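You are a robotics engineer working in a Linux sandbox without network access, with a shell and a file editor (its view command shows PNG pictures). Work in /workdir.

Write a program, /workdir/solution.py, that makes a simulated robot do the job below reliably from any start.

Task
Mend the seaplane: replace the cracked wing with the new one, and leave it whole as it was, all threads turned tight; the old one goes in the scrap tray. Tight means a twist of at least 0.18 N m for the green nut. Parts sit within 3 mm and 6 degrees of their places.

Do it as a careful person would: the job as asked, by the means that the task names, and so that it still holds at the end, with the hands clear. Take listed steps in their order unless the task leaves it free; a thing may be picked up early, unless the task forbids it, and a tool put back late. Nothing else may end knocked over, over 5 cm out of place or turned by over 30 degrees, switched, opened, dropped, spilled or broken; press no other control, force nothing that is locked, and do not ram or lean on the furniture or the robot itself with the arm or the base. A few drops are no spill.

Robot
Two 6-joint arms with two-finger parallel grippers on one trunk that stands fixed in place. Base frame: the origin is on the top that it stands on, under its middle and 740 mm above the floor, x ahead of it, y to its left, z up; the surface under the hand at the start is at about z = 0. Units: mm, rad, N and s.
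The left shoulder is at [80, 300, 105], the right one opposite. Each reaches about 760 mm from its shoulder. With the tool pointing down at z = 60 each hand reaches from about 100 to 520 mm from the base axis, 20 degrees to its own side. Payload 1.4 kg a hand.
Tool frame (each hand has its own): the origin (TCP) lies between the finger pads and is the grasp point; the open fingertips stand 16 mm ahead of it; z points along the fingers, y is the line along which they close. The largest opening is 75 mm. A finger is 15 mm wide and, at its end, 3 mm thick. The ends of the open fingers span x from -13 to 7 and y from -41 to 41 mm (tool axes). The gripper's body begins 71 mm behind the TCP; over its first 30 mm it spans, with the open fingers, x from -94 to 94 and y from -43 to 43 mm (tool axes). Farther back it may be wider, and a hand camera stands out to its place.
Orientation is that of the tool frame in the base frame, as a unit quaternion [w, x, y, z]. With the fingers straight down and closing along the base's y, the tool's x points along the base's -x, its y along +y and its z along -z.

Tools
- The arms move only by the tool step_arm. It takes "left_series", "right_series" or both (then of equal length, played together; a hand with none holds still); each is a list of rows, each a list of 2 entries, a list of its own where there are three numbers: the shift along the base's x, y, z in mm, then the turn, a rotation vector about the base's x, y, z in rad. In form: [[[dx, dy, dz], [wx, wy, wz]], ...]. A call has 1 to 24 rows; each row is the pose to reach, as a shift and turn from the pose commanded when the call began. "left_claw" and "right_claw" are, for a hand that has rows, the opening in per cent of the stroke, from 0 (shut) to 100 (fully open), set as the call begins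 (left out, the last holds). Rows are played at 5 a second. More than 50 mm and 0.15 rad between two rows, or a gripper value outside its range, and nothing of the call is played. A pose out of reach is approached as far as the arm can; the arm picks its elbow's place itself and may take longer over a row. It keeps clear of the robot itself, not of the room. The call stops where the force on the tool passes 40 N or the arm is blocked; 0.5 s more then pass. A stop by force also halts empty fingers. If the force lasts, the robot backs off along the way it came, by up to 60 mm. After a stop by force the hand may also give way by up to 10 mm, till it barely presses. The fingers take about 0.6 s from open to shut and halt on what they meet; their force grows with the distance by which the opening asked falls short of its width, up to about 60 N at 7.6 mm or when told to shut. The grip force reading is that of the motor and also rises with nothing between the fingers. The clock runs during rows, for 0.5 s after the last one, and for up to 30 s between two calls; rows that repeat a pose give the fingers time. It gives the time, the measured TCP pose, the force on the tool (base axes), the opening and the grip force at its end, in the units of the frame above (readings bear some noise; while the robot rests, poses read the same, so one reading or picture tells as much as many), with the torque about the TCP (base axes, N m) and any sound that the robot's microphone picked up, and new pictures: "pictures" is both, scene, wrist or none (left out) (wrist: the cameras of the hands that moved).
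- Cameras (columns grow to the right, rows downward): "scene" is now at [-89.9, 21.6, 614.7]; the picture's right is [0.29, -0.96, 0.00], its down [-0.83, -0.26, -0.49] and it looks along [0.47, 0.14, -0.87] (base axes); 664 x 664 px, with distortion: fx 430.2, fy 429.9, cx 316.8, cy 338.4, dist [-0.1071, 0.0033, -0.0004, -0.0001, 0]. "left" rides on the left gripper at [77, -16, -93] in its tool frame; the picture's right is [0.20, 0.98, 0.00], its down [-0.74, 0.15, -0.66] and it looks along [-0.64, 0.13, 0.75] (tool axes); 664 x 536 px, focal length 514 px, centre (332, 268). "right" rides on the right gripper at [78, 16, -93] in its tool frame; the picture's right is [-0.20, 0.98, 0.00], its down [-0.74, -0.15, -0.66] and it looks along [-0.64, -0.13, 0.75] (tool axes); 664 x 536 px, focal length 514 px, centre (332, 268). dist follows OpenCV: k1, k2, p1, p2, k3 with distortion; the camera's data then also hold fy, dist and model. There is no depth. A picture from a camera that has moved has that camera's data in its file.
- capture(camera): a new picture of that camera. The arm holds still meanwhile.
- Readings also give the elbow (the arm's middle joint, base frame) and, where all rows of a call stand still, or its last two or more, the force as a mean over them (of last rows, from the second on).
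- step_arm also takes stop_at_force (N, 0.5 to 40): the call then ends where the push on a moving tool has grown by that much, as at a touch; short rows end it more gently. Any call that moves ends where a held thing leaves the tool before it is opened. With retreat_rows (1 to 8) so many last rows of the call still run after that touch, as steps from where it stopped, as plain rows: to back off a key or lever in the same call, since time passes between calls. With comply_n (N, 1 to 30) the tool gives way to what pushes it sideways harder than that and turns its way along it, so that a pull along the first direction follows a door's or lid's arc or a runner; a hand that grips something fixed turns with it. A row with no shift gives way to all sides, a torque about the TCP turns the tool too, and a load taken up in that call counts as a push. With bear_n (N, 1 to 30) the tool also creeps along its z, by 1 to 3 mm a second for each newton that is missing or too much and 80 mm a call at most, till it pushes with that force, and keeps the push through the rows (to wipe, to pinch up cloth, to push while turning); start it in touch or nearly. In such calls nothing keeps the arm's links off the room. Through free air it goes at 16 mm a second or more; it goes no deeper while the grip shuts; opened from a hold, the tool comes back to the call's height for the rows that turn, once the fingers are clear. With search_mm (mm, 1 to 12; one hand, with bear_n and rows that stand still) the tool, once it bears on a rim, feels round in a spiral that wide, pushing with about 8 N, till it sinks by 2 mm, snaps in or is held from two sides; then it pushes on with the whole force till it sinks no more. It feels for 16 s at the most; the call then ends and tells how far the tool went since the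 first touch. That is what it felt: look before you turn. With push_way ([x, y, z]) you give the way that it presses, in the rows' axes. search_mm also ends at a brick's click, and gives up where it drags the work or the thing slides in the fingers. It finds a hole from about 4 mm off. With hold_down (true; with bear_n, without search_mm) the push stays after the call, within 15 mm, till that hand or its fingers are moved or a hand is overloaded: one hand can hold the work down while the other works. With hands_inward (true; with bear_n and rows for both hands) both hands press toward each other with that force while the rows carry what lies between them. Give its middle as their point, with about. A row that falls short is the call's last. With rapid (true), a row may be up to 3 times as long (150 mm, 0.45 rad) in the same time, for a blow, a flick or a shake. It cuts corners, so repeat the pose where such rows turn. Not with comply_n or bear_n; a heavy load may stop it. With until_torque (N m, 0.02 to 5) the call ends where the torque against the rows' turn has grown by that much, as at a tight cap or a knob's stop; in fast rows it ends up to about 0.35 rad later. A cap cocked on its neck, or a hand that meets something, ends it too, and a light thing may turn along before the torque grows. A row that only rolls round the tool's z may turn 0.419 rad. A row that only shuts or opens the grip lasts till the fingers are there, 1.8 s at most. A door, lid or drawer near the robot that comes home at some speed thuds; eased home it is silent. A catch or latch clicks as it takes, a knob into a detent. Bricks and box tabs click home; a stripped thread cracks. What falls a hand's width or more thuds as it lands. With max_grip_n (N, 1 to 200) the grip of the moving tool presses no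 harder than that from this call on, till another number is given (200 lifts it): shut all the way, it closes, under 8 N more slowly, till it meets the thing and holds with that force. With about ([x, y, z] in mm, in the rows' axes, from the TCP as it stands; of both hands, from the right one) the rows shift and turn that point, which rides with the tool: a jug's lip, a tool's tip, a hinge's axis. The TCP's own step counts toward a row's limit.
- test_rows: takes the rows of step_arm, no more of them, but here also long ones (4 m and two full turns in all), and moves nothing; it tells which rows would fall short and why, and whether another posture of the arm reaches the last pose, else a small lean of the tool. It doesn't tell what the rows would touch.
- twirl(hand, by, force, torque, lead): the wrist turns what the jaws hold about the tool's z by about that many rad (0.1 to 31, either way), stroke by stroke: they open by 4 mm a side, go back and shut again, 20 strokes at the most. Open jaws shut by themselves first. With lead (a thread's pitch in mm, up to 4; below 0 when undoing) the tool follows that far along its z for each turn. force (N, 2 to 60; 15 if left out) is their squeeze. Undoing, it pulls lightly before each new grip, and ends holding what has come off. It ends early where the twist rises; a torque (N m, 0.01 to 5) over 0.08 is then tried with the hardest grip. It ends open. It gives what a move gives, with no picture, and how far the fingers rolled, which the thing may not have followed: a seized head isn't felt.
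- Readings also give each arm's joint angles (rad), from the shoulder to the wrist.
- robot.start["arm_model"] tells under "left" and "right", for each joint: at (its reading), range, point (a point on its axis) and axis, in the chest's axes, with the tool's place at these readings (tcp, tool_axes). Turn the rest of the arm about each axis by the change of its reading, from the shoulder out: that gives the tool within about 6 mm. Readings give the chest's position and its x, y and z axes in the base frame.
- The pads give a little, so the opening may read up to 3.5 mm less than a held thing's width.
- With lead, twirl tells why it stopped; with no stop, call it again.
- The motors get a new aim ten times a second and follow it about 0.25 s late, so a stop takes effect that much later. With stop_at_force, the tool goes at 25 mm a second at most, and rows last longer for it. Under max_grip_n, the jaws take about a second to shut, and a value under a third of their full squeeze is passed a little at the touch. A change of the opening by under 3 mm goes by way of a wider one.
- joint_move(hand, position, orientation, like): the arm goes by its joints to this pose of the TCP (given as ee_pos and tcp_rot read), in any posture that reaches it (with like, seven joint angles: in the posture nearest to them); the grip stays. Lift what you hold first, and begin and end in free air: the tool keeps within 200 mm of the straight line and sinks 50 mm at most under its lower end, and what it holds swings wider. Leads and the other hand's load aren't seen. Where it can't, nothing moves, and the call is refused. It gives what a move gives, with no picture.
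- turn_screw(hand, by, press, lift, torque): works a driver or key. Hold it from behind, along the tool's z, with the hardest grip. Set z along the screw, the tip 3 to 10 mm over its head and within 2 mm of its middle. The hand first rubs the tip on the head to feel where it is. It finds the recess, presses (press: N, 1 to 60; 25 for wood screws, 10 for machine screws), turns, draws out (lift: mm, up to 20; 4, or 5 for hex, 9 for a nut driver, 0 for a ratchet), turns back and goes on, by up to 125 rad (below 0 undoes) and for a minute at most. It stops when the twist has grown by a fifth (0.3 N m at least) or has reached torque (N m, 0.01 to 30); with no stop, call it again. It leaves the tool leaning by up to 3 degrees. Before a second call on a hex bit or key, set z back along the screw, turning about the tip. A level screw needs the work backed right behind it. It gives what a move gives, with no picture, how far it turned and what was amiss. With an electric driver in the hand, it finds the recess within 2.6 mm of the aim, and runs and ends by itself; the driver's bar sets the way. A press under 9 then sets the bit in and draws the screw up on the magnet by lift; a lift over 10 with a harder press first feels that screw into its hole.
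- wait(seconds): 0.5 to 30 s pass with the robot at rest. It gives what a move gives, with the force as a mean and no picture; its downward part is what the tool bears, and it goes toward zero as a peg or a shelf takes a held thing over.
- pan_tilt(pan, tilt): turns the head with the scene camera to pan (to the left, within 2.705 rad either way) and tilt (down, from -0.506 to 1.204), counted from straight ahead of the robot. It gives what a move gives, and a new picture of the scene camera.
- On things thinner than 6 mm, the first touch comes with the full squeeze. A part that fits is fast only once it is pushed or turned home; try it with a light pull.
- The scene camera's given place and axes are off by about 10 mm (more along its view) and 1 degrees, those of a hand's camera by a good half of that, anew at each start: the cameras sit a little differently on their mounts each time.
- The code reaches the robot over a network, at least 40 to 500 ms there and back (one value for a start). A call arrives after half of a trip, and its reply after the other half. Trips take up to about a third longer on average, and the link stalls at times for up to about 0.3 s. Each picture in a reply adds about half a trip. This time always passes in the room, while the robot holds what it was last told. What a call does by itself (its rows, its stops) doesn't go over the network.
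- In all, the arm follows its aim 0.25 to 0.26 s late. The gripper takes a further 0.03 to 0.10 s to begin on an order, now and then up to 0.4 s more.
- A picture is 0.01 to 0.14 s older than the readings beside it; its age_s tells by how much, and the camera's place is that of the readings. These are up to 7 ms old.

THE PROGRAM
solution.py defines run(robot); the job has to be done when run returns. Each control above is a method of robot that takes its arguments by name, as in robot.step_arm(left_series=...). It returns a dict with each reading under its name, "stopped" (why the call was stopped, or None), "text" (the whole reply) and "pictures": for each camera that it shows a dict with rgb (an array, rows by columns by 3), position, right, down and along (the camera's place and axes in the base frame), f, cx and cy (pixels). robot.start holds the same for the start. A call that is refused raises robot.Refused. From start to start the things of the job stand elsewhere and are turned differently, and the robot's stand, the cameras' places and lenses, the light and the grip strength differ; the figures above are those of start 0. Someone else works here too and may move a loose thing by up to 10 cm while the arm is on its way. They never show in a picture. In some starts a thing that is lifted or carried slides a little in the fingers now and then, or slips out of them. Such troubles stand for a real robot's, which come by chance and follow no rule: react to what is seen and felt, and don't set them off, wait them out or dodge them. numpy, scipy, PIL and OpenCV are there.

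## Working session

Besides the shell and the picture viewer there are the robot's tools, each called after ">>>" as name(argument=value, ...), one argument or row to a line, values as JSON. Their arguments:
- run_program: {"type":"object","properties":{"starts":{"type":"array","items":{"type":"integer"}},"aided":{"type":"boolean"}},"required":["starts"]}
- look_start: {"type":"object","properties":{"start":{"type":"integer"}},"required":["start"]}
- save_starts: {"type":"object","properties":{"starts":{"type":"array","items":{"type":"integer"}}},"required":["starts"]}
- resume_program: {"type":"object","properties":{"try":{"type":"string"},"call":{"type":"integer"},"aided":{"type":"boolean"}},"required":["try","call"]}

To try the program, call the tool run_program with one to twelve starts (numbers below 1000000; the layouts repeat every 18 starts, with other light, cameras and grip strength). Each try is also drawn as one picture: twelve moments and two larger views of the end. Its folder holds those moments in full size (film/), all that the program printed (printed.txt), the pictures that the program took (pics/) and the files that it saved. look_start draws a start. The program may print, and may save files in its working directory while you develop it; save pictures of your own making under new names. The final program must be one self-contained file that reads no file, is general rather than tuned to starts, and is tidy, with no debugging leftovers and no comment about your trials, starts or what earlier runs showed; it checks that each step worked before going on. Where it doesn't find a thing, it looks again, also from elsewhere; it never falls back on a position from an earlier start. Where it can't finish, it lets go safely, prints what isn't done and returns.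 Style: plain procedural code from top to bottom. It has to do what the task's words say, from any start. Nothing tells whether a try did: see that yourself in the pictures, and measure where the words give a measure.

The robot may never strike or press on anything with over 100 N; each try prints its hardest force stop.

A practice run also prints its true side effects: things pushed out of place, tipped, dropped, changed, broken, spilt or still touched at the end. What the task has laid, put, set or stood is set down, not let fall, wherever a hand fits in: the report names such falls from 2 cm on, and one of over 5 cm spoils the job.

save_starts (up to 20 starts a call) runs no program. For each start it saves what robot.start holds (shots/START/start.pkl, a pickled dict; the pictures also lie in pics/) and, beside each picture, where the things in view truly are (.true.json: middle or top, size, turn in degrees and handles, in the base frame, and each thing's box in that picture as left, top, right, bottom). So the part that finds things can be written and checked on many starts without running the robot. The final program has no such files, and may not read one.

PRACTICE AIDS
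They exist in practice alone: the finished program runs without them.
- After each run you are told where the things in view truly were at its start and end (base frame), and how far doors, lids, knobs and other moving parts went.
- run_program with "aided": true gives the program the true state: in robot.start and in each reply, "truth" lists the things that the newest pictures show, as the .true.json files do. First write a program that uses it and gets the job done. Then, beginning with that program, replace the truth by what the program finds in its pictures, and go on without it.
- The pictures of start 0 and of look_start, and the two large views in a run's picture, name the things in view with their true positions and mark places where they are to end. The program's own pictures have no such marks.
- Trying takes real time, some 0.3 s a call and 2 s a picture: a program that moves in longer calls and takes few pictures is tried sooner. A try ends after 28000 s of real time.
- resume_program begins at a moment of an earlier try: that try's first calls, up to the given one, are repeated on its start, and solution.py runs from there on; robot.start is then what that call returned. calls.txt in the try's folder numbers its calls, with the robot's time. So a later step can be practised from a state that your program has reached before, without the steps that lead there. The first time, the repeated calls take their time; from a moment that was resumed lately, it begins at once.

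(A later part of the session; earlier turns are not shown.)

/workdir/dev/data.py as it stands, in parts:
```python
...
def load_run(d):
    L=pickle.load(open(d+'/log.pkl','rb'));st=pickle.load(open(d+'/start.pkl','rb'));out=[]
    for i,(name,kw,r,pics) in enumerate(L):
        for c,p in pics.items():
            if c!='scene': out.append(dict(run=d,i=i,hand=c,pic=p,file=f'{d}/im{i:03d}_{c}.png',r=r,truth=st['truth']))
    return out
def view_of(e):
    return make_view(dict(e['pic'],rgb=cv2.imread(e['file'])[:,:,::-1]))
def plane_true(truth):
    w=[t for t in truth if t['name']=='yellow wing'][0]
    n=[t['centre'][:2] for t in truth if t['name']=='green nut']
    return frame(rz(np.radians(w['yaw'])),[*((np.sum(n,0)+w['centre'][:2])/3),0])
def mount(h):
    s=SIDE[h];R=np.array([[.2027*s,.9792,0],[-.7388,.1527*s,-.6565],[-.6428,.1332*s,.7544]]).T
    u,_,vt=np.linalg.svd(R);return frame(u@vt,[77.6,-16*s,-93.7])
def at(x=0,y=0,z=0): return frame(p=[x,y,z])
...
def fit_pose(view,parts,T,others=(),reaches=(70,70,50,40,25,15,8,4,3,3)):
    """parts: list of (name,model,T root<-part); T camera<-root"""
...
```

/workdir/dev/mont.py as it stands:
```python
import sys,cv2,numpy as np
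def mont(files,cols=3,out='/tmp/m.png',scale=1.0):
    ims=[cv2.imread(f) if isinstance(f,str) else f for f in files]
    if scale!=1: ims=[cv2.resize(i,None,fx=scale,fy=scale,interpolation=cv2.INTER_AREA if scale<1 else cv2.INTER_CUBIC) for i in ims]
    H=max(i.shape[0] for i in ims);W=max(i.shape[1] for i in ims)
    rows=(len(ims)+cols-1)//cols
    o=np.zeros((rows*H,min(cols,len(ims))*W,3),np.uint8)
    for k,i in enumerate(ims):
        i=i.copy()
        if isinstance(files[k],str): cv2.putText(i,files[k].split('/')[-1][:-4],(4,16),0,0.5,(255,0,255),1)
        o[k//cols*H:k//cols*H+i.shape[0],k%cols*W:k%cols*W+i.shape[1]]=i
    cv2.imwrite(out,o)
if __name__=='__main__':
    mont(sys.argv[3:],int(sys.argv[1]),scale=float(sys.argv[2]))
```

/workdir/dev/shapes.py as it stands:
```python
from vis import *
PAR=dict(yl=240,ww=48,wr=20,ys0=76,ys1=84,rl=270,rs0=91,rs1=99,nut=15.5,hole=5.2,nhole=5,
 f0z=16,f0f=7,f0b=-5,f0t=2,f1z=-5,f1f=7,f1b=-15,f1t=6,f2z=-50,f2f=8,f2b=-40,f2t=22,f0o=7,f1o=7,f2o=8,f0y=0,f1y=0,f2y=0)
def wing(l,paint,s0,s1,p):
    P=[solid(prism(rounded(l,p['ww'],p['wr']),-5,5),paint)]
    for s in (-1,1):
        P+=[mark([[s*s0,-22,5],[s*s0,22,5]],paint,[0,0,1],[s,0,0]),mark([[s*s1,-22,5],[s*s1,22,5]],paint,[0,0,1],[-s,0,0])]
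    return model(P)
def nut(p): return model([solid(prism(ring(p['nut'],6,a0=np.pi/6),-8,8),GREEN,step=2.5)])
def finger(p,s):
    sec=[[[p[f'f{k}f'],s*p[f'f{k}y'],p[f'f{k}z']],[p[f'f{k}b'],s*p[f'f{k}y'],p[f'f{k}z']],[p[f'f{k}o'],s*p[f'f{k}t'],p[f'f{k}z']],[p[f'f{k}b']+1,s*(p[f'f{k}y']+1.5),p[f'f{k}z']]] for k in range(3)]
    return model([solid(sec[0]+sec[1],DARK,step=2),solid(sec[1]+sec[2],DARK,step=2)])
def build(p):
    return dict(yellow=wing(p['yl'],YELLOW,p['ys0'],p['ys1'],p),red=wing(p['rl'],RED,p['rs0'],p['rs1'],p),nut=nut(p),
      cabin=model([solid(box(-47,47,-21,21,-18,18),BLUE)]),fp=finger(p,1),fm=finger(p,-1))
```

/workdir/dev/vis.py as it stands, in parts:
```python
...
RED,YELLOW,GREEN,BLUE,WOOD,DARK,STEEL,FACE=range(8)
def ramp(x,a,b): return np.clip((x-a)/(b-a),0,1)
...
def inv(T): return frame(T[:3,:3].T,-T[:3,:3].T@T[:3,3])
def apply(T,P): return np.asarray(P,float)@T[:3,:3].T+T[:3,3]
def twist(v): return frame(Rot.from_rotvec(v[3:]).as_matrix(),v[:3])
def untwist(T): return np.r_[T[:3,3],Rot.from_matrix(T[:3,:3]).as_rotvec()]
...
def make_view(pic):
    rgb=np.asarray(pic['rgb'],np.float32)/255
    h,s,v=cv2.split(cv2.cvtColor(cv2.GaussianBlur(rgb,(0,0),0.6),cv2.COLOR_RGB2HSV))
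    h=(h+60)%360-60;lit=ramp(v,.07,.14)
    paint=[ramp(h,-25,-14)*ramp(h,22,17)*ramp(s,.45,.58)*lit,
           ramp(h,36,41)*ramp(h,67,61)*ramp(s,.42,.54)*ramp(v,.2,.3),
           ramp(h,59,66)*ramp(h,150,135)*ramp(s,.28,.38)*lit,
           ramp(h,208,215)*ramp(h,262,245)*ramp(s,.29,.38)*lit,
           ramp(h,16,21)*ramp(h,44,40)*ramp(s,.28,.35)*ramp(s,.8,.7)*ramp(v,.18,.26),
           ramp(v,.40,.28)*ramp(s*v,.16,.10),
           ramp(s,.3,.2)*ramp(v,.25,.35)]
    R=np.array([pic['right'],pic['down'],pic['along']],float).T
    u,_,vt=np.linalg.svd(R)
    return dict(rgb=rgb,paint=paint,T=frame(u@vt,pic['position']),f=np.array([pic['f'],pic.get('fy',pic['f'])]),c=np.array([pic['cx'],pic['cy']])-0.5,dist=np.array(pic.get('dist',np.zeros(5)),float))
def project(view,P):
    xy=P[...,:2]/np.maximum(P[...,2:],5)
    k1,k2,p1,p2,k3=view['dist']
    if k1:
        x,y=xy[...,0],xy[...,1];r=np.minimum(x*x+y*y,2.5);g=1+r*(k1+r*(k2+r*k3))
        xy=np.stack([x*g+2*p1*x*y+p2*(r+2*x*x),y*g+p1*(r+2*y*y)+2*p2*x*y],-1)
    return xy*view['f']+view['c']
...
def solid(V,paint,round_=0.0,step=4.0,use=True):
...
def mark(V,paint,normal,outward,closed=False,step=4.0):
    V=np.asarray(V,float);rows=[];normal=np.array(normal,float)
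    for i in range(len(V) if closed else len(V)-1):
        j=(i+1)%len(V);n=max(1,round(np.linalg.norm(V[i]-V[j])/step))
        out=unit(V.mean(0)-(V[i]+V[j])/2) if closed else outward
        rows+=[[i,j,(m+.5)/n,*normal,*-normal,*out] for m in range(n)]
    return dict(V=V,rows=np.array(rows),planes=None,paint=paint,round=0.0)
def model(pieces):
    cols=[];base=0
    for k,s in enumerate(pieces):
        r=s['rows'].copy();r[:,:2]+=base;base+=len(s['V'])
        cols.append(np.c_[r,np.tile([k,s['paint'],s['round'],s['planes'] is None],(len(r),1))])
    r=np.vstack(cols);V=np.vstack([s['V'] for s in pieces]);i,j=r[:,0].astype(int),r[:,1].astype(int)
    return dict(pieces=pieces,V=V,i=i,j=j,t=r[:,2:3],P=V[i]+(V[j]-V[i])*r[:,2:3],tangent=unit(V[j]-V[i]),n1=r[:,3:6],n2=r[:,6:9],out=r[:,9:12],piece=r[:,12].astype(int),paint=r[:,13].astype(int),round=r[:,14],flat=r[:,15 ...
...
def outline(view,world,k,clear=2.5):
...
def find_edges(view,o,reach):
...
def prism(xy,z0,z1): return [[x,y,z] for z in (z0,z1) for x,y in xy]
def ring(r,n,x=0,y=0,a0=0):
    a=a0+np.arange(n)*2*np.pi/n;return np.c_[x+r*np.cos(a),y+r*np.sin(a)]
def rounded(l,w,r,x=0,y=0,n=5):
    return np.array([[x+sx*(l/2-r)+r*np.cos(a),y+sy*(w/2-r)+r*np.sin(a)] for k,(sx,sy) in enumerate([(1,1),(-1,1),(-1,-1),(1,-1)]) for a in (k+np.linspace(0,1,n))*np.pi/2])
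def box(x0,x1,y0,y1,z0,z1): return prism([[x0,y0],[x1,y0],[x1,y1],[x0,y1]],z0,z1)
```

View /tmp/m.png

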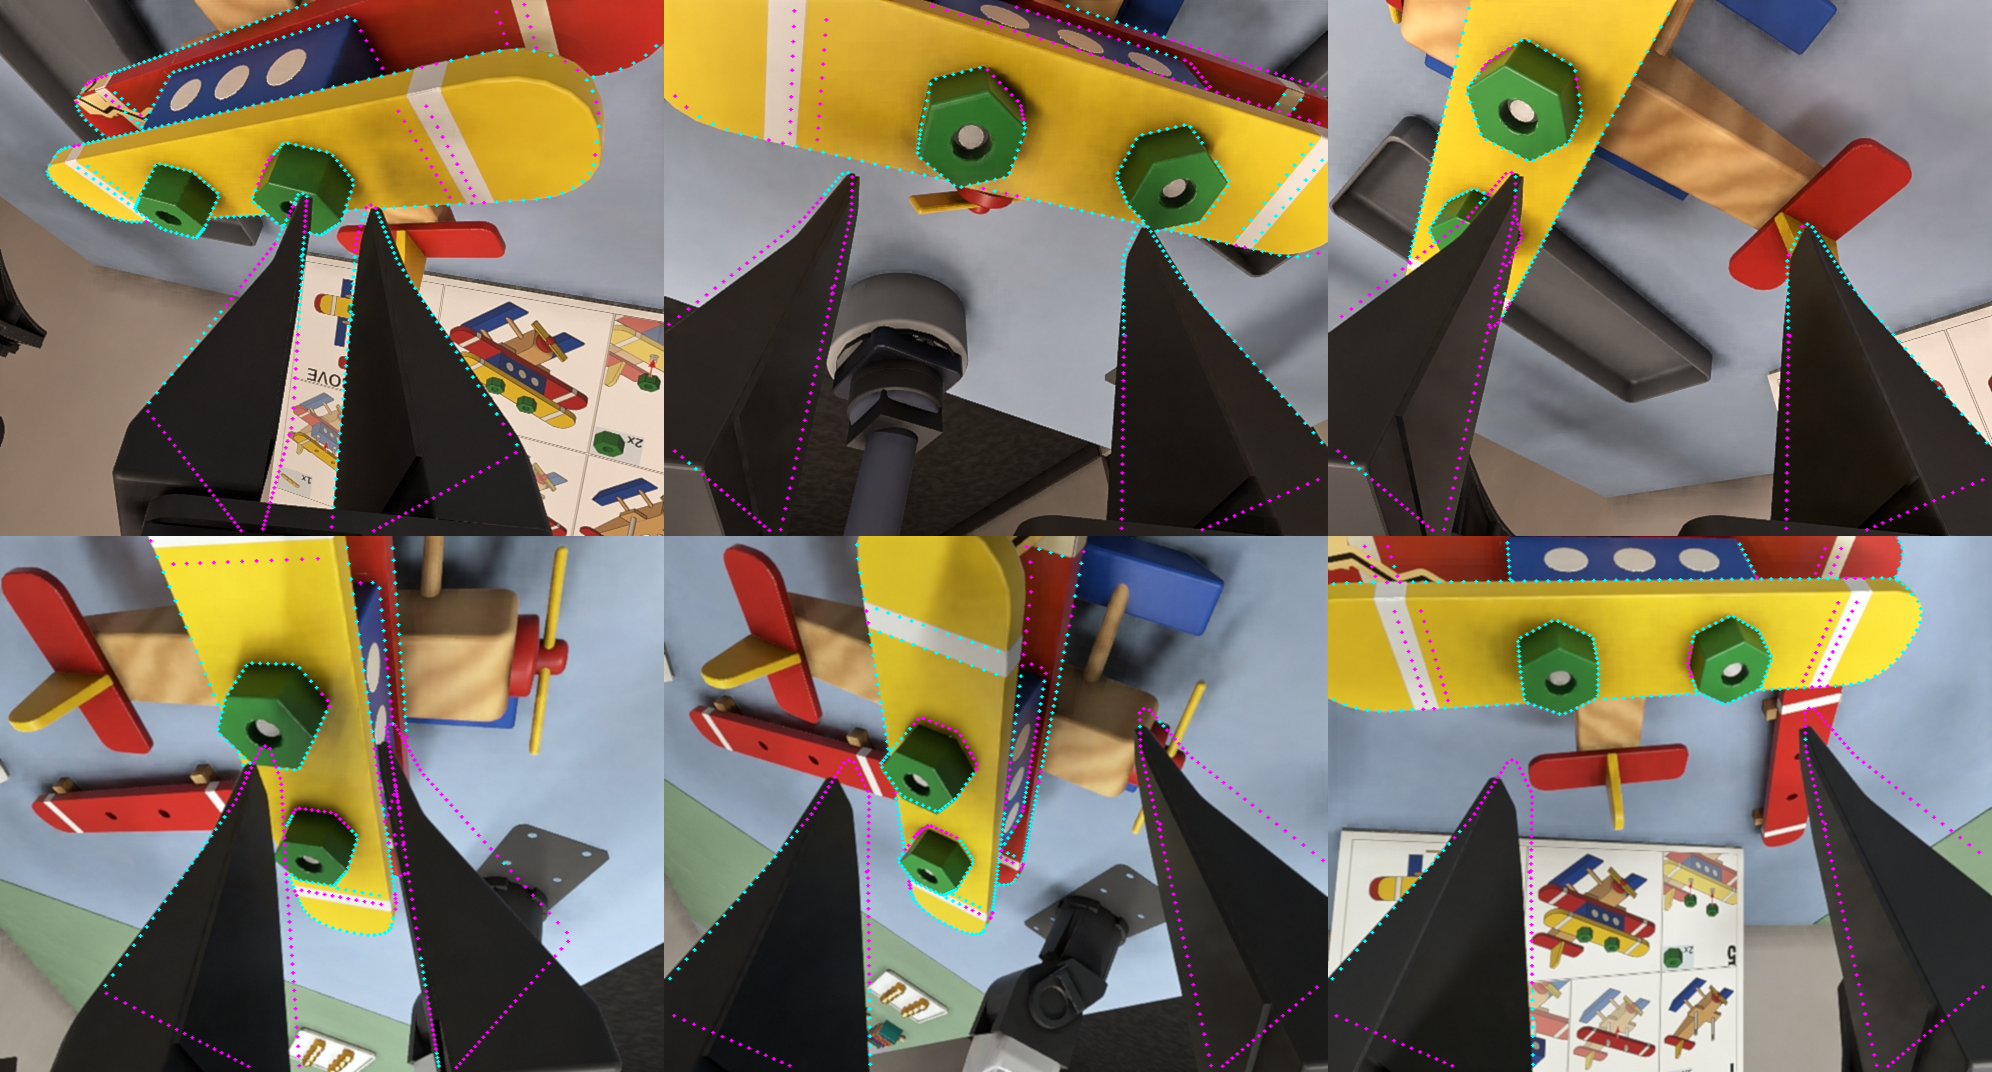

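```bash
cd /workdir/dev; python3 - <<'E'
import re
s=open('vis.py').read()
s=s.replace("ramp(h,36,41)*ramp(h,67,61)*ramp(s,.42,.54)*ramp(v,.2,.3),","ramp(h,36,41)*(1-greenish)*ramp(s,.42,.54)*ramp(v,.2,.3),")
s=s.replace("ramp(h,59,66)*ramp(h,150,135)","greenish*ramp(h,150,135)")
s=s.replace("lit=ramp(v,.07,.14)","lit=ramp(v,.07,.14);greenish=ramp(h-11*ramp(v,.4,.75),51,56)")
open('vis.py','w').write(s)
s=open('shapes.py').read()
s=s.replace("ys0=76,ys1=84,rl=270,rs0=91,rs1=99","ys0=83,ys1=92,rl=270,rs0=97,rs1=106")
open('shapes.py','w').write(s)
E
cat > t2.py <<'E'
from data import *
from mont import mont
M=build(PAR);out=[]
for d in sorted(glob.glob('../runs/004_*')):
  for e in load_run(d):
    v=view_of(e);w=e['r'][e['hand']+'_grip_width'];Tm=inv(mount(e['hand']))
    fing=[('fp',M['fp'],Tm@at(y=w/2)),('fm',M['fm'],Tm@at(y=-w/2))]
    parts=[('yellow',M['yellow'],at(z=123)),('n1',M['nut'],at(-33,0,136)),('n2',M['nut'],at(33,0,136)),('cabin',M['cabin'],at(z=100)),('red',M['red'],at(z=77))]
    T0=inv(v['T'])@plane_true(e['truth'])
    T,n,r=fit_pose(v,parts,T0,fing,(90,90,70,70,50,40,25,15,8,4,3,3))
    e['T']=T;e['n']=n;e['res']=r;out.append(e)
pickle.dump(out,open('cal.pkl','wb'))
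print([(k,e['n'],round(e['res'],1)) for k,e in enumerate(out) if e['n']<110 or e['res']>.7])
E
python3 t2.py; cat > t3.py <<'E'
from data import *
from mont import mont
E=[e for e in pickle.load(open('cal.pkl','rb')) if e['n']>110 and e['res']<.6]
M=build(PAR)
def ortho(o,a,b,W,H,sel=lambda eye:True,k=3):
    u,v=np.meshgrid(np.arange(W*k)/k,np.arange(H*k)/k);P=np.array(o)+u[...,None]*np.array(a)+v[...,None]*np.array(b)
    acc=np.zeros(u.shape+(3,));cnt=np.zeros(u.shape)
    for e in E:
        if not sel(inv(e['T'])[:3,3]):continue
        im=cv2.imread(e['file']);C=apply(e['T'],P);uv=(C[...,:2]/C[...,2:]*513.5+[331.5,267.5]).astype(np.float32)
        w=cv2.remap(im,uv[...,0],uv[...,1],1).astype(float);m=(w.max(2)>60)&(C[...,2]>10)
        hsv=cv2.cvtColor(w.astype(np.uint8),cv2.COLOR_BGR2HSV)
        acc+=w*m[...,None];cnt+=m
    im=(acc/np.maximum(cnt,1)[...,None]).astype(np.uint8)
    for t in range(0,W,10):
        val=np.array(o)@np.abs(a)+t*np.sum(a);cv2.line(im,(t*k,0),(t*k,8),(255,255,255))
        if val%20==0:cv2.putText(im,str(int(val)),(t*k-8,20),0,.35,(255,255,255))
    for t in range(0,H,10):
        val=np.array(o)@np.abs(b)+t*np.sum(b);cv2.line(im,(0,t*k),(8,t*k),(255,255,255))
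        if val%20==0:cv2.putText(im,str(int(val)),(10,t*k+4),0,.35,(255,255,255))
    return im
ims=[ortho([-100,170,z],[1,0,0],[0,-1,0],200,280) for z in (78,68,18)]
ims+=[ortho([0,-100,150],[0,1,0],[0,0,-1],260,160,k=2),ortho([-57,-100,150],[0,1,0],[0,0,-1],260,160,k=2,sel=lambda e:e[0]<-80),ortho([-100,-21,150],[1,0,0],[0,0,-1],200,160,sel=lambda e:e[1]<-60)]
cv2.imwrite('/tmp/m.png',np.vstack([np.hstack(ims[:3]),np.hstack([cv2.copyMakeBorder(i,0,480-i.shape[0],0,600-i.shape[1],0) for i in ims[3:]])]))
E
python3 t3.py
```

```text
[(10, 197, np.float64(1.0)), (58, 370, np.float64(0.7)), (59, 313, np.float64(1.0)), (60, 308, np.float64(0.8)), (85, 227, np.float64(0.8)), (86, 230, np.float64(0.7)), (87, 253, np.float64(0.7)), (95, 259, np.float64(0.9)), (179, 152, np.float64(0.8)), (181, 196, np.float64(0.7)), (186, 245, np.float64(0.7)), (187, 263, np.float64(0.8)), (204, 211, np.float64(0.8)), (207, 215, np.float64(0.7)), (211, 173, np.float64(0.7)), (212, 197, np.float64(0.7)), (216, 239, np.float64(1.1))]
```

View /tmp/m.png

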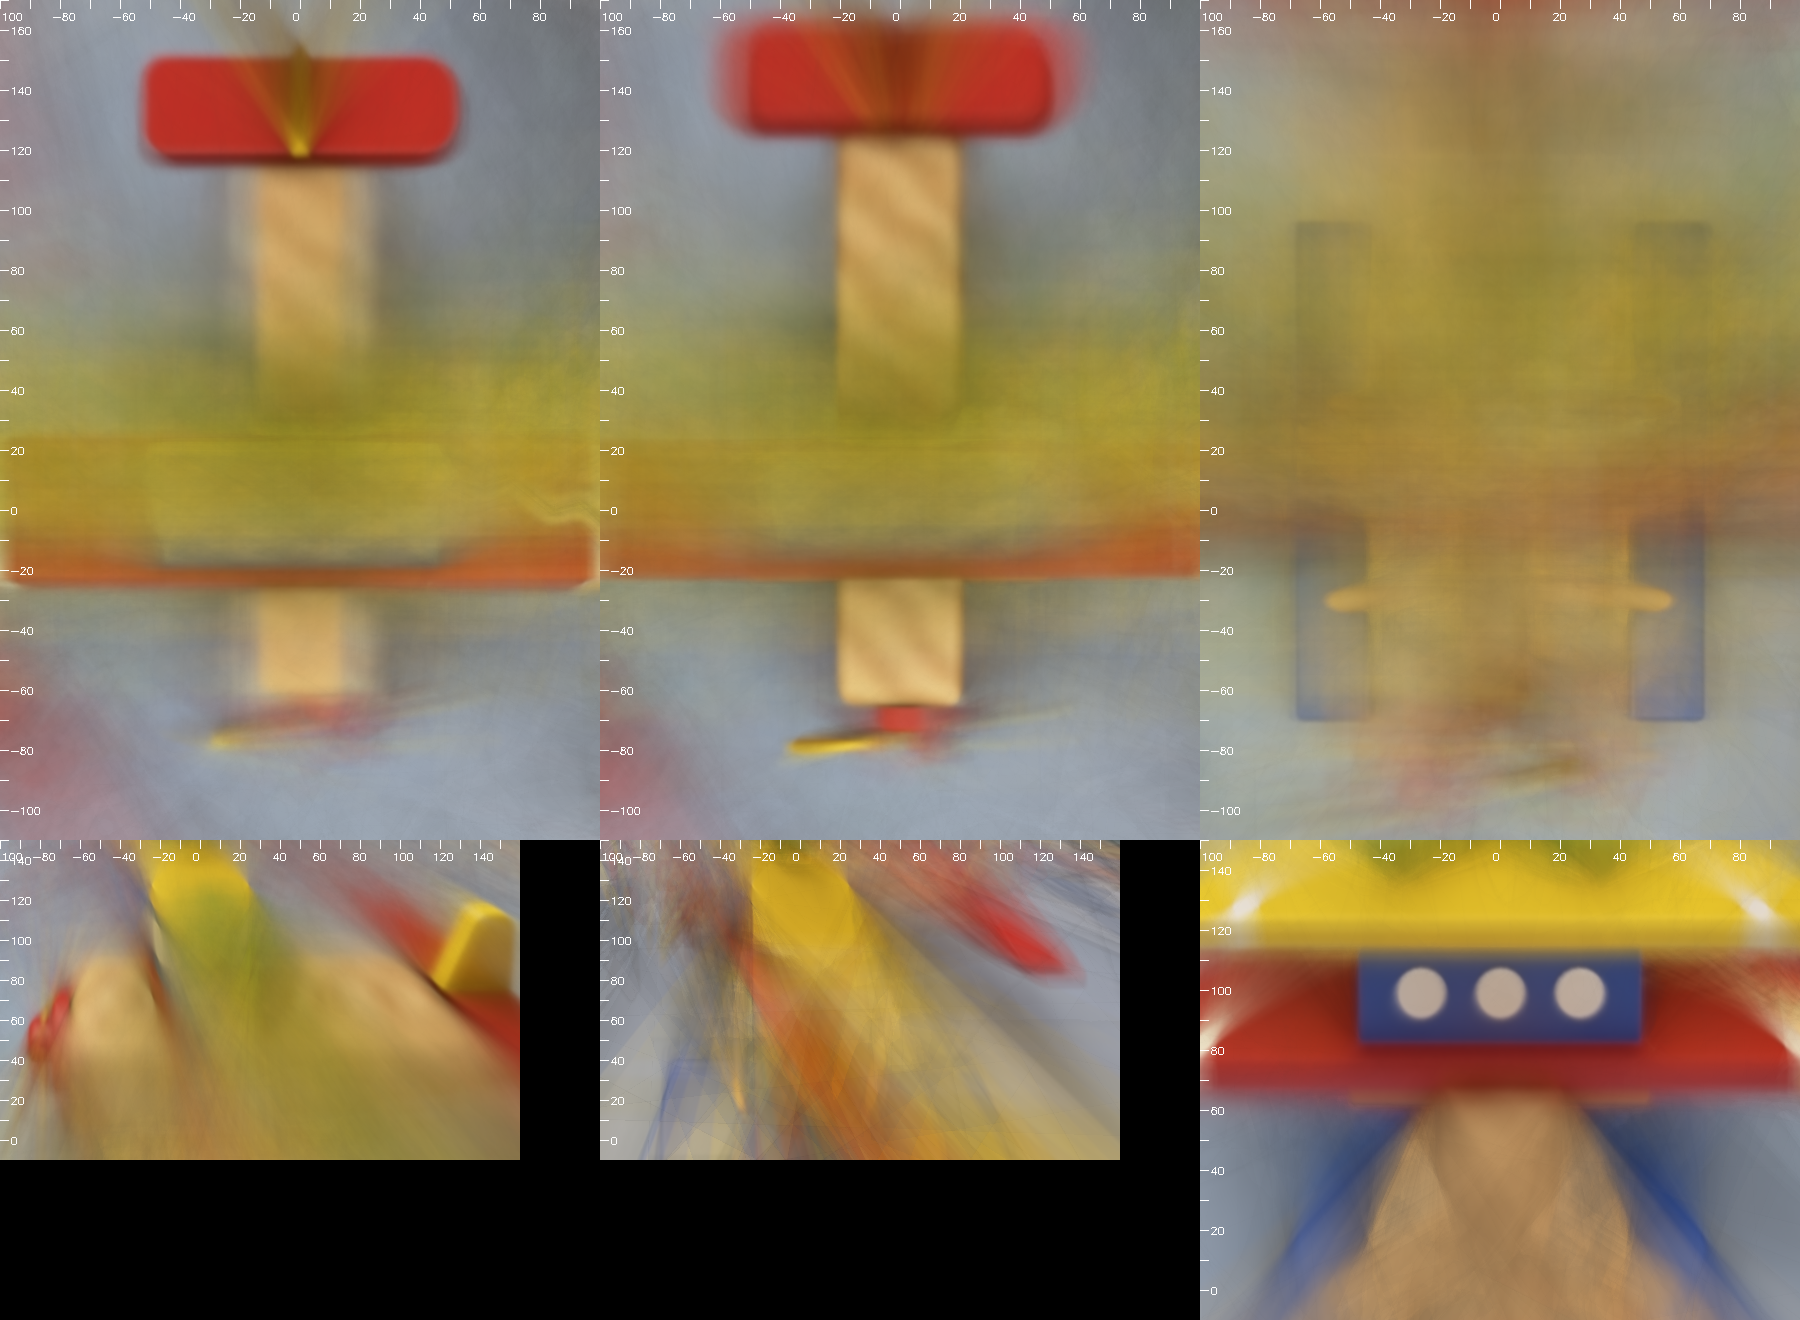

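```bash
cd /workdir/dev; cat > shapes.py <<'E'
from vis import *
import json,os
PAR=dict(yl=240,ww=48,wr=20,ys0=83,ys1=92,rl=270,rs0=97,rs1=106,nut=15.5,nutz=8,hole=5.2,nhole=5,wt=5,cx=47,cy=21,winx=26,winz=0,winr=8.5,
 tx=52,ty0=119,ty1=151,tz0=72,tz1=78,tr=12,tround=1,
 ux=20,uy0=-65,uy1=148,uz0=32,uz1=71,uz2=50,ur=3,uyk=30,
 lx0=43,lx1=69,ly0=-70,ly1=96,lz=18,lyb=-55,lr=1.5,lyc=96,lzn=14,
 nx=3,ny0=119,ny1=133,nz1=117,ny2=142,nz2=118,ny3=151,nz3=110,ny4=151,
 kr=15,ky=-74,kz=52,bx=48,by=12,bz0=64,sr=4,st=3.2,sz=139,
 f0z=16,f0f=7,f0b=-5,f0t=2,f1z=-5,f1f=7,f1b=-15,f1t=6,f2z=-50,f2f=8,f2b=-40,f2t=22,f0o=7,f1o=7,f2o=8,f0y=0,f1y=0,f2y=0,f0bz=16,f1bz=-5,f3z=14,f3b=-7)
if os.path.exists('/workdir/dev/par.json'): PAR.update(json.load(open('/workdir/dev/par.json')))
def wing(l,paint,s0,s1,p):
    t=p['wt'];P=[solid(prism(rounded(l,p['ww'],p['wr']),-t,t),paint)]
    for s in (-1,1):
        P+=[mark([[s*s0,-22,t],[s*s0,22,t]],paint,[0,0,1],[s,0,0]),mark([[s*s1,-22,t],[s*s1,22,t]],paint,[0,0,1],[-s,0,0])]
    return P
def holes(r,z,xs=(-33,33)): return [mark([[x,y,z] for x,y in ring(r,12,x)],FACE,[0,0,1],None,True) for x in xs]
def nut(p): return model([solid(prism(ring(p['nut'],6,a0=np.pi/6),-p['nutz'],p['nutz']),GREEN,step=2.5)])
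def finger(p,s):
    sec=[[[p[f'f{k}f'],s*p[f'f{k}y'],p[f'f{k}z']],[p[f'f{k}b'],s*p[f'f{k}y'],p.get(f'f{k}bz',p[f'f{k}z'])],[p[f'f{k}o'],s*p[f'f{k}t'],p[f'f{k}z']],[p[f'f{k}b']+1,s*(p[f'f{k}y']+1.5),p.get(f'f{k}bz',p[f'f{k}z'])]] for k in range(3)]
    return model([solid(sec[0]+sec[1],DARK,step=2),solid(sec[1]+sec[2],DARK,step=2)])
def slab(yz,x0,x1): return [[x,y,z] for x in (x0,x1) for y,z in yz]
def body(p):
    r=p['tround'];P=[solid(prism(rounded(2*(p['tx']-r),p['ty1']-p['ty0']-2*r,p['tr']-r,0,(p['ty0']+p['ty1'])/2),p['tz0']+r,p['tz1']-r),RED,r)]
    r=p['ur'];P+=[solid(slab([[p['uy0']+r,p['uz0']+r],[p['uy0']+r,p['uz1']-r],[p['uy1']-r,p['uz1']-r],[p['uy1']-r,p['uz2']+r],[p['uyk'],p['uz0']+r]],r-p['ux'],p['ux']-r),WOOD,r,step=6)]
    r=p['lr']
    for s in (-1,1):
        P+=[solid(slab([[p['ly0']+r,p['lz']-r],[p['ly1']-r,p['lz']-r],[p['lyc']-r,r],[p['lyb'],r],[p['ly0']+r,p['lzn']]],s*(p['lx0']+r),s*(p['lx1']-r)),BLUE,r,step=5)]
    P+=[solid(slab([[p['ny0']+1,79],[p['ny1']+1,p['nz1']-1],[p['ny2'],p['nz2']-1],[p['ny3']-1,p['nz3']],[p['ny4']-1,79]],1-p['nx'],p['nx']-1),YELLOW,1)]
    P+=[solid([[x,y,z] for y in (p['ky']+1,p['uy0']) for x,z in ring(p['kr']-1,12,0,p['kz'])],RED,1)]
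    P+=[solid(box(-p['bx'],p['bx'],-p['by'],p['by'],p['bz0'],72),WOOD)]
    return model(P)
def cabin(p):
    return model([solid(box(-p['cx'],p['cx'],-p['cy'],p['cy'],-18,18),BLUE,step=3)]+[mark([[x,-p['cy'],z] for x,z in ring(p['winr'],12,k*p['winx'],p['winz'])],BLUE,[0,-1,0],None,True) for k in (-1,0,1)])
def build(p):
    return dict(yellow=model(wing(p['yl'],YELLOW,p['ys0'],p['ys1'],p)),red=model(wing(p['rl'],RED,p['rs0'],p['rs1'],p)),nut=nut(p),
      cabin=cabin(p),fp=finger(p,1),fm=finger(p,-1),body=body(p))
E
cat > ba.py <<'E'
from data import *
def points(m,idx,n3): return m['P'][idx]+n3*m['round'][idx,None]
def ba(par,keys,groups,sigma=3.0,iters=3,scale=.7):
    """groups: list of dict(T, prior(6x6 info, T0) or None, obs=[(view-lite,modelname,X,idx,n3,u,n)])"""
    M0=build(par);D=[]
    for k in keys:
        M1=build(dict(par,**{k:par[k]+1e-3}))
        D.append({n:((M1[n]['V']-M0[n]['V'])/1e-3,np.array([(a['round']-b['round'])/1e-3 for a,b in zip(M1[n]['pieces'],M0[n]['pieces'])])) for n in M0})
    x=np.zeros(len(keys))
    for g in groups:
        P=[];dP=[];U=[];N=[]
        for name,X,idx,n3,u,n in g['obs']:
            m=M0[name];P.append(apply(X,points(m,idx,n3)));i,j,t=m['i'][idx],m['j'][idx],m['t'][idx]
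            dP.append(np.stack([(d[name][0][i]*(1-t)+d[name][0][j]*t+n3*d[name][1][m['piece'][idx],None])@X[:3,:3].T for d in D],-1));U.append(u);N.append(n)
        g['P'],g['dP'],g['U'],g['N']=np.vstack(P),np.vstack(dP),np.vstack(U),np.vstack(N)
    lite=dict(f=np.array([513.5,513.5]),c=np.array([331.5,267.5]),dist=np.zeros(5))
    for it in range(iters):
        H=np.eye(len(keys))/sigma**2;b=H@x;keep=[];allr=[]
        for g in groups:
            P=g['P']+g['dP']@x;T=g['T'];C=apply(T,P);r=((project(lite,C)-g['U'])*g['N']).sum(1)
            G=np.c_[g['N']*513.5/C[:,2:],-(g['N']*C[:,:2]).sum(1)*513.5/C[:,2]**2]@T[:3,:3]
            Jp=np.c_[G,np.cross(P,G)];Js=np.einsum('ni,nik->nk',G,g['dP']);w=1/(1+(r/scale)**2)
            A=Jp.T@(Jp*w[:,None])+np.eye(6)*1e-6;a=Jp.T@(w*r)
            if g.get('prior') is not None:
                I,T0=g['prior'];A+=I;a+=I@untwist(inv(T0)@T)
            B=Jp.T@(Js*w[:,None]);Ai=np.linalg.inv(A)
            H+=Js.T@(Js*w[:,None])-B.T@Ai@B;b+=Js.T@(w*r)-B.T@Ai@a;keep.append((Ai,a,B));allr.append(r)
        dx=-np.linalg.solve(H,b);x+=dx
        for g,(Ai,a,B) in zip(groups,keep): g['T']=g['T']@twist(-Ai@(a+B@dx))
    r=np.concatenate(allr);print('n',len(r),'med',np.median(np.abs(r)),'p90',np.percentile(np.abs(r),90))
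    sd=np.sqrt(np.diag(np.linalg.inv(H)))
    return dict(par,**{k:par[k]+v for k,v in zip(keys,x)}),dict(zip(keys,sd))
E
cat > t4.py <<'E'
from ba import *
E=pickle.load(open('cal.pkl','rb'))
keys=[k for k in PAR if not k.startswith('f') and k not in('hole','nhole','sr','st','sz','yl')]
par=dict(PAR)
for rnd,reach in enumerate((8,5,3,3)):
    M=build(par);G=[]
    for e in E:
        v=view_of(e);w=e['r'][e['hand']+'_grip_width'];Tm=inv(mount(e['hand']))
        fing=[('fp',M['fp'],Tm@at(y=w/2)),('fm',M['fm'],Tm@at(y=-w/2))]
        parts=[('yellow',M['yellow'],at(z=123)),('nut',M['nut'],at(-33,0,136)),('nut',M['nut'],at(33,0,136)),('cabin',M['cabin'],at(z=100)),('red',M['red'],at(z=77)),('body',M['body'],at())]
        world=[(n,m,e['T']@X) for n,m,X in parts]+fing;obs=[]
        for k,(n,m,X) in enumerate(parts):
            o=outline(v,world,k);u,ok=find_edges(v,o,reach);obs.append((n,X,o['idx'][ok],o['n3'][ok],u[ok],o['n'][ok]))
        G.append(dict(T=e['T'],obs=obs))
    par,sd=ba(par,keys,G,scale=max(.6,reach/5),iters=4)
    for e,g in zip(E,G): e['T']=g['T']
print({k:f'{par[k]:.2f}~{sd[k]:.2f}' for k in keys})
json.dump(par,open('par.json','w'));pickle.dump(E,open('cal.pkl','wb'))
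E
time python3 t4.py
```

```text
n 82441 med 0.28233805468253687 p90 1.2131778318970583
n 80831 med 0.2459188434448627 p90 0.9998104723880461
n 79620 med 0.2278676675182102 p90 0.9145400532502127
n 79256 med 0.224002461414512 p90 0.9137609621507357
{'ww': '47.59~0.01', 'wr': '19.88~0.04', 'ys0': '79.60~0.01', 'ys1': '88.66~0.01', 'rl': '270.21~0.05', 'rs0': '94.65~0.02', 'rs1': '103.77~0.02', 'nut': '15.26~0.00', 'nutz': '7.64~0.01', 'wt': '4.82~0.01', 'cx': '46.91~0.02', 'cy': '20.31~0.01', 'winx': '26.30~0.03', 'winz': '-1.19~0.03', 'winr': '8.62~0.02', 'tx': '51.82~0.04', 'ty0': '118.19~0.05', 'ty1': '150.07~0.06', 'tz0': '72.50~0.09', 'tz1': '78.14~0.09', 'tr': '8.74~0.10', 'tround': '1.14~0.18', 'ux': '19.96~0.03', 'uy0': '-64.94~0.03', 'uy1': '147.56~2.94', 'uz0': '33.28~0.20', 'uz1': '72.12~0.16', 'uz2': '54.65~0.65', 'ur': '3.84~0.24', 'uyk': '39.04~1.01', 'lx0': '43.28~0.03', 'lx1': '69.02~0.03', 'ly0': '-69.68~0.03', 'ly1': '95.48~0.54', 'lz': '18.51~0.11', 'lyb': '-49.86~0.43', 'lr': '1.87~0.17', 'lyc': '77.01~0.67', 'lzn': '15.84~0.18', 'nx': '2.85~0.02', 'ny0': '116.39~0.05', 'ny1': '133.25~0.10', 'nz1': '114.97~0.12', 'ny2': '144.89~0.16', 'nz2': '116.71~0.09', 'ny3': '151.55~0.16', 'nz3': '111.56~0.15', 'ny4': '150.38~0.36', 'kr': '15.81~0.03', 'ky': '-72.97~0.03', 'kz': '53.02~0.05', 'bx': '48.00~3.00', 'by': '12.00~3.00', 'bz0': '64.00~3.00'}
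real	0m40.209s
user	0m41.928s
sys	0m0.476s
```

>>> save_starts(
  starts=[18,19,20,21,22,23,24,25,26,27,28,29,30,31,32,33,34,35,36,37],
)

```text
shots/18: start.pkl, pics/000_scene.true.json, pics/000_right.true.json, pics/000_left.true.json
shots/19: start.pkl, pics/000_scene.true.json, pics/000_right.true.json, pics/000_left.true.json
shots/20: start.pkl, pics/000_scene.true.json, pics/000_right.true.json, pics/000_left.true.json
shots/21: start.pkl, pics/000_scene.true.json, pics/000_right.true.json, pics/000_left.true.json
shots/22: start.pkl, pics/000_scene.true.json, pics/000_right.true.json, pics/000_left.true.json
shots/23: start.pkl, pics/000_scene.true.json, pics/000_right.true.json, pics/000_left.true.json
shots/24: start.pkl, pics/000_scene.true.json, pics/000_right.true.json, pics/000_left.true.json
shots/25: start.pkl, pics/000_scene.true.json, pics/000_right.true.json, pics/000_left.true.json
shots/26: start.pkl, pics/000_scene.true.json, pics/000_right.true.json, pics/000_left.true.json
shots/27: start.pkl, pics/000_scene.true.json, pics/000_right.true.json, pics/000_left.true.json
shots/28: start.pkl, pics/000_scene.true.json, pics/000_right.true.json, pics/000_left.true.json
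shots/29: start.pkl, pics/000_scene.true.json, pics/000_right.true.json, pics/000_left.true.json
shots/30: start.pkl, pics/000_scene.true.json, pics/000_right.true.json, pics/000_left.true.json
shots/31: start.pkl, pics/000_scene.true.json, pics/000_right.true.json, pics/000_left.true.json
shots/32: start.pkl, pics/000_scene.true.json, pics/000_right.true.json, pics/000_left.true.json
shots/33: start.pkl, pics/000_scene.true.json, pics/000_right.true.json, pics/000_left.true.json
shots/34: start.pkl, pics/000_scene.true.json, pics/000_right.true.json, pics/000_left.true.json
shots/35: start.pkl, pics/000_scene.true.json, pics/000_right.true.json, pics/000_left.true.json
shots/36: start.pkl, pics/000_scene.true.json, pics/000_right.true.json, pics/000_left.true.json
shots/37: start.pkl, pics/000_scene.true.json, pics/000_right.true.json, pics/000_left.true.json
```

>>> save_starts(
  starts=[38,39,40,41,42,43,44,45,46,47,48,49,50,51,52,53,54,55,56,57],
)

```text
shots/38: start.pkl, pics/000_scene.true.json, pics/000_right.true.json, pics/000_left.true.json
shots/39: start.pkl, pics/000_scene.true.json, pics/000_right.true.json, pics/000_left.true.json
shots/40: start.pkl, pics/000_scene.true.json, pics/000_right.true.json, pics/000_left.true.json
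shots/41: start.pkl, pics/000_scene.true.json, pics/000_right.true.json, pics/000_left.true.json
shots/42: start.pkl, pics/000_scene.true.json, pics/000_right.true.json, pics/000_left.true.json
shots/43: start.pkl, pics/000_scene.true.json, pics/000_right.true.json, pics/000_left.true.json
shots/44: start.pkl, pics/000_scene.true.json, pics/000_right.true.json, pics/000_left.true.json
shots/45: start.pkl, pics/000_scene.true.json, pics/000_right.true.json, pics/000_left.true.json
shots/46: start.pkl, pics/000_scene.true.json, pics/000_right.true.json, pics/000_left.true.json
shots/47: start.pkl, pics/000_scene.true.json, pics/000_right.true.json, pics/000_left.true.json
shots/48: start.pkl, pics/000_scene.true.json, pics/000_right.true.json, pics/000_left.true.json
shots/49: start.pkl, pics/000_scene.true.json, pics/000_right.true.json, pics/000_left.true.json
shots/50: start.pkl, pics/000_scene.true.json, pics/000_right.true.json, pics/000_left.true.json
shots/51: start.pkl, pics/000_scene.true.json, pics/000_right.true.json, pics/000_left.true.json
shots/52: start.pkl, pics/000_scene.true.json, pics/000_right.true.json, pics/000_left.true.json
shots/53: start.pkl, pics/000_scene.true.json, pics/000_right.true.json, pics/000_left.true.json
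shots/54: start.pkl, pics/000_scene.true.json, pics/000_right.true.json, pics/000_left.true.json
shots/55: start.pkl, pics/000_scene.true.json, pics/000_right.true.json, pics/000_left.true.json
shots/56: start.pkl, pics/000_scene.true.json, pics/000_right.true.json, pics/000_left.true.json
shots/57: start.pkl, pics/000_scene.true.json, pics/000_right.true.json, pics/000_left.true.json
```

```bash
cd /workdir/dev; cat > t5.py <<'E'
from ba import *
from mont import mont
E=pickle.load(open('cal.pkl','rb'))
M=build(PAR)
ims=[]
for e in E[3::40]:
    v=view_of(e);w=e['r'][e['hand']+'_grip_width'];Tm=inv(mount(e['hand']))
    fing=[('fp',M['fp'],Tm@at(y=w/2)),('fm',M['fm'],Tm@at(y=-w/2))]
    parts=[('yellow',M['yellow'],at(z=123)),('nut',M['nut'],at(-33,0,136)),('nut',M['nut'],at(33,0,136)),('cabin',M['cabin'],at(z=100)),('red',M['red'],at(z=77)),('body',M['body'],at())]
    world=[(n,m,e['T']@X) for n,m,X in parts]+fing
    im=cv2.imread(e['file'])
    for k in range(6):
        o=outline(v,world,k);u,ok=find_edges(v,o,3)
        for a,b,g in zip(o['uv'],u,ok):
            if g: cv2.line(im,tuple((a*16).astype(int)),tuple(((a+(b-a)*12)*16).astype(int)),(255,255,0),1,cv2.LINE_AA,4)
            else: cv2.circle(im,tuple((a*16).astype(int)),16,(255,0,255),-1,cv2.LINE_AA,4)
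    ims.append(im)
mont(ims)
E
python3 t5.py
```

```text
(no output)
```

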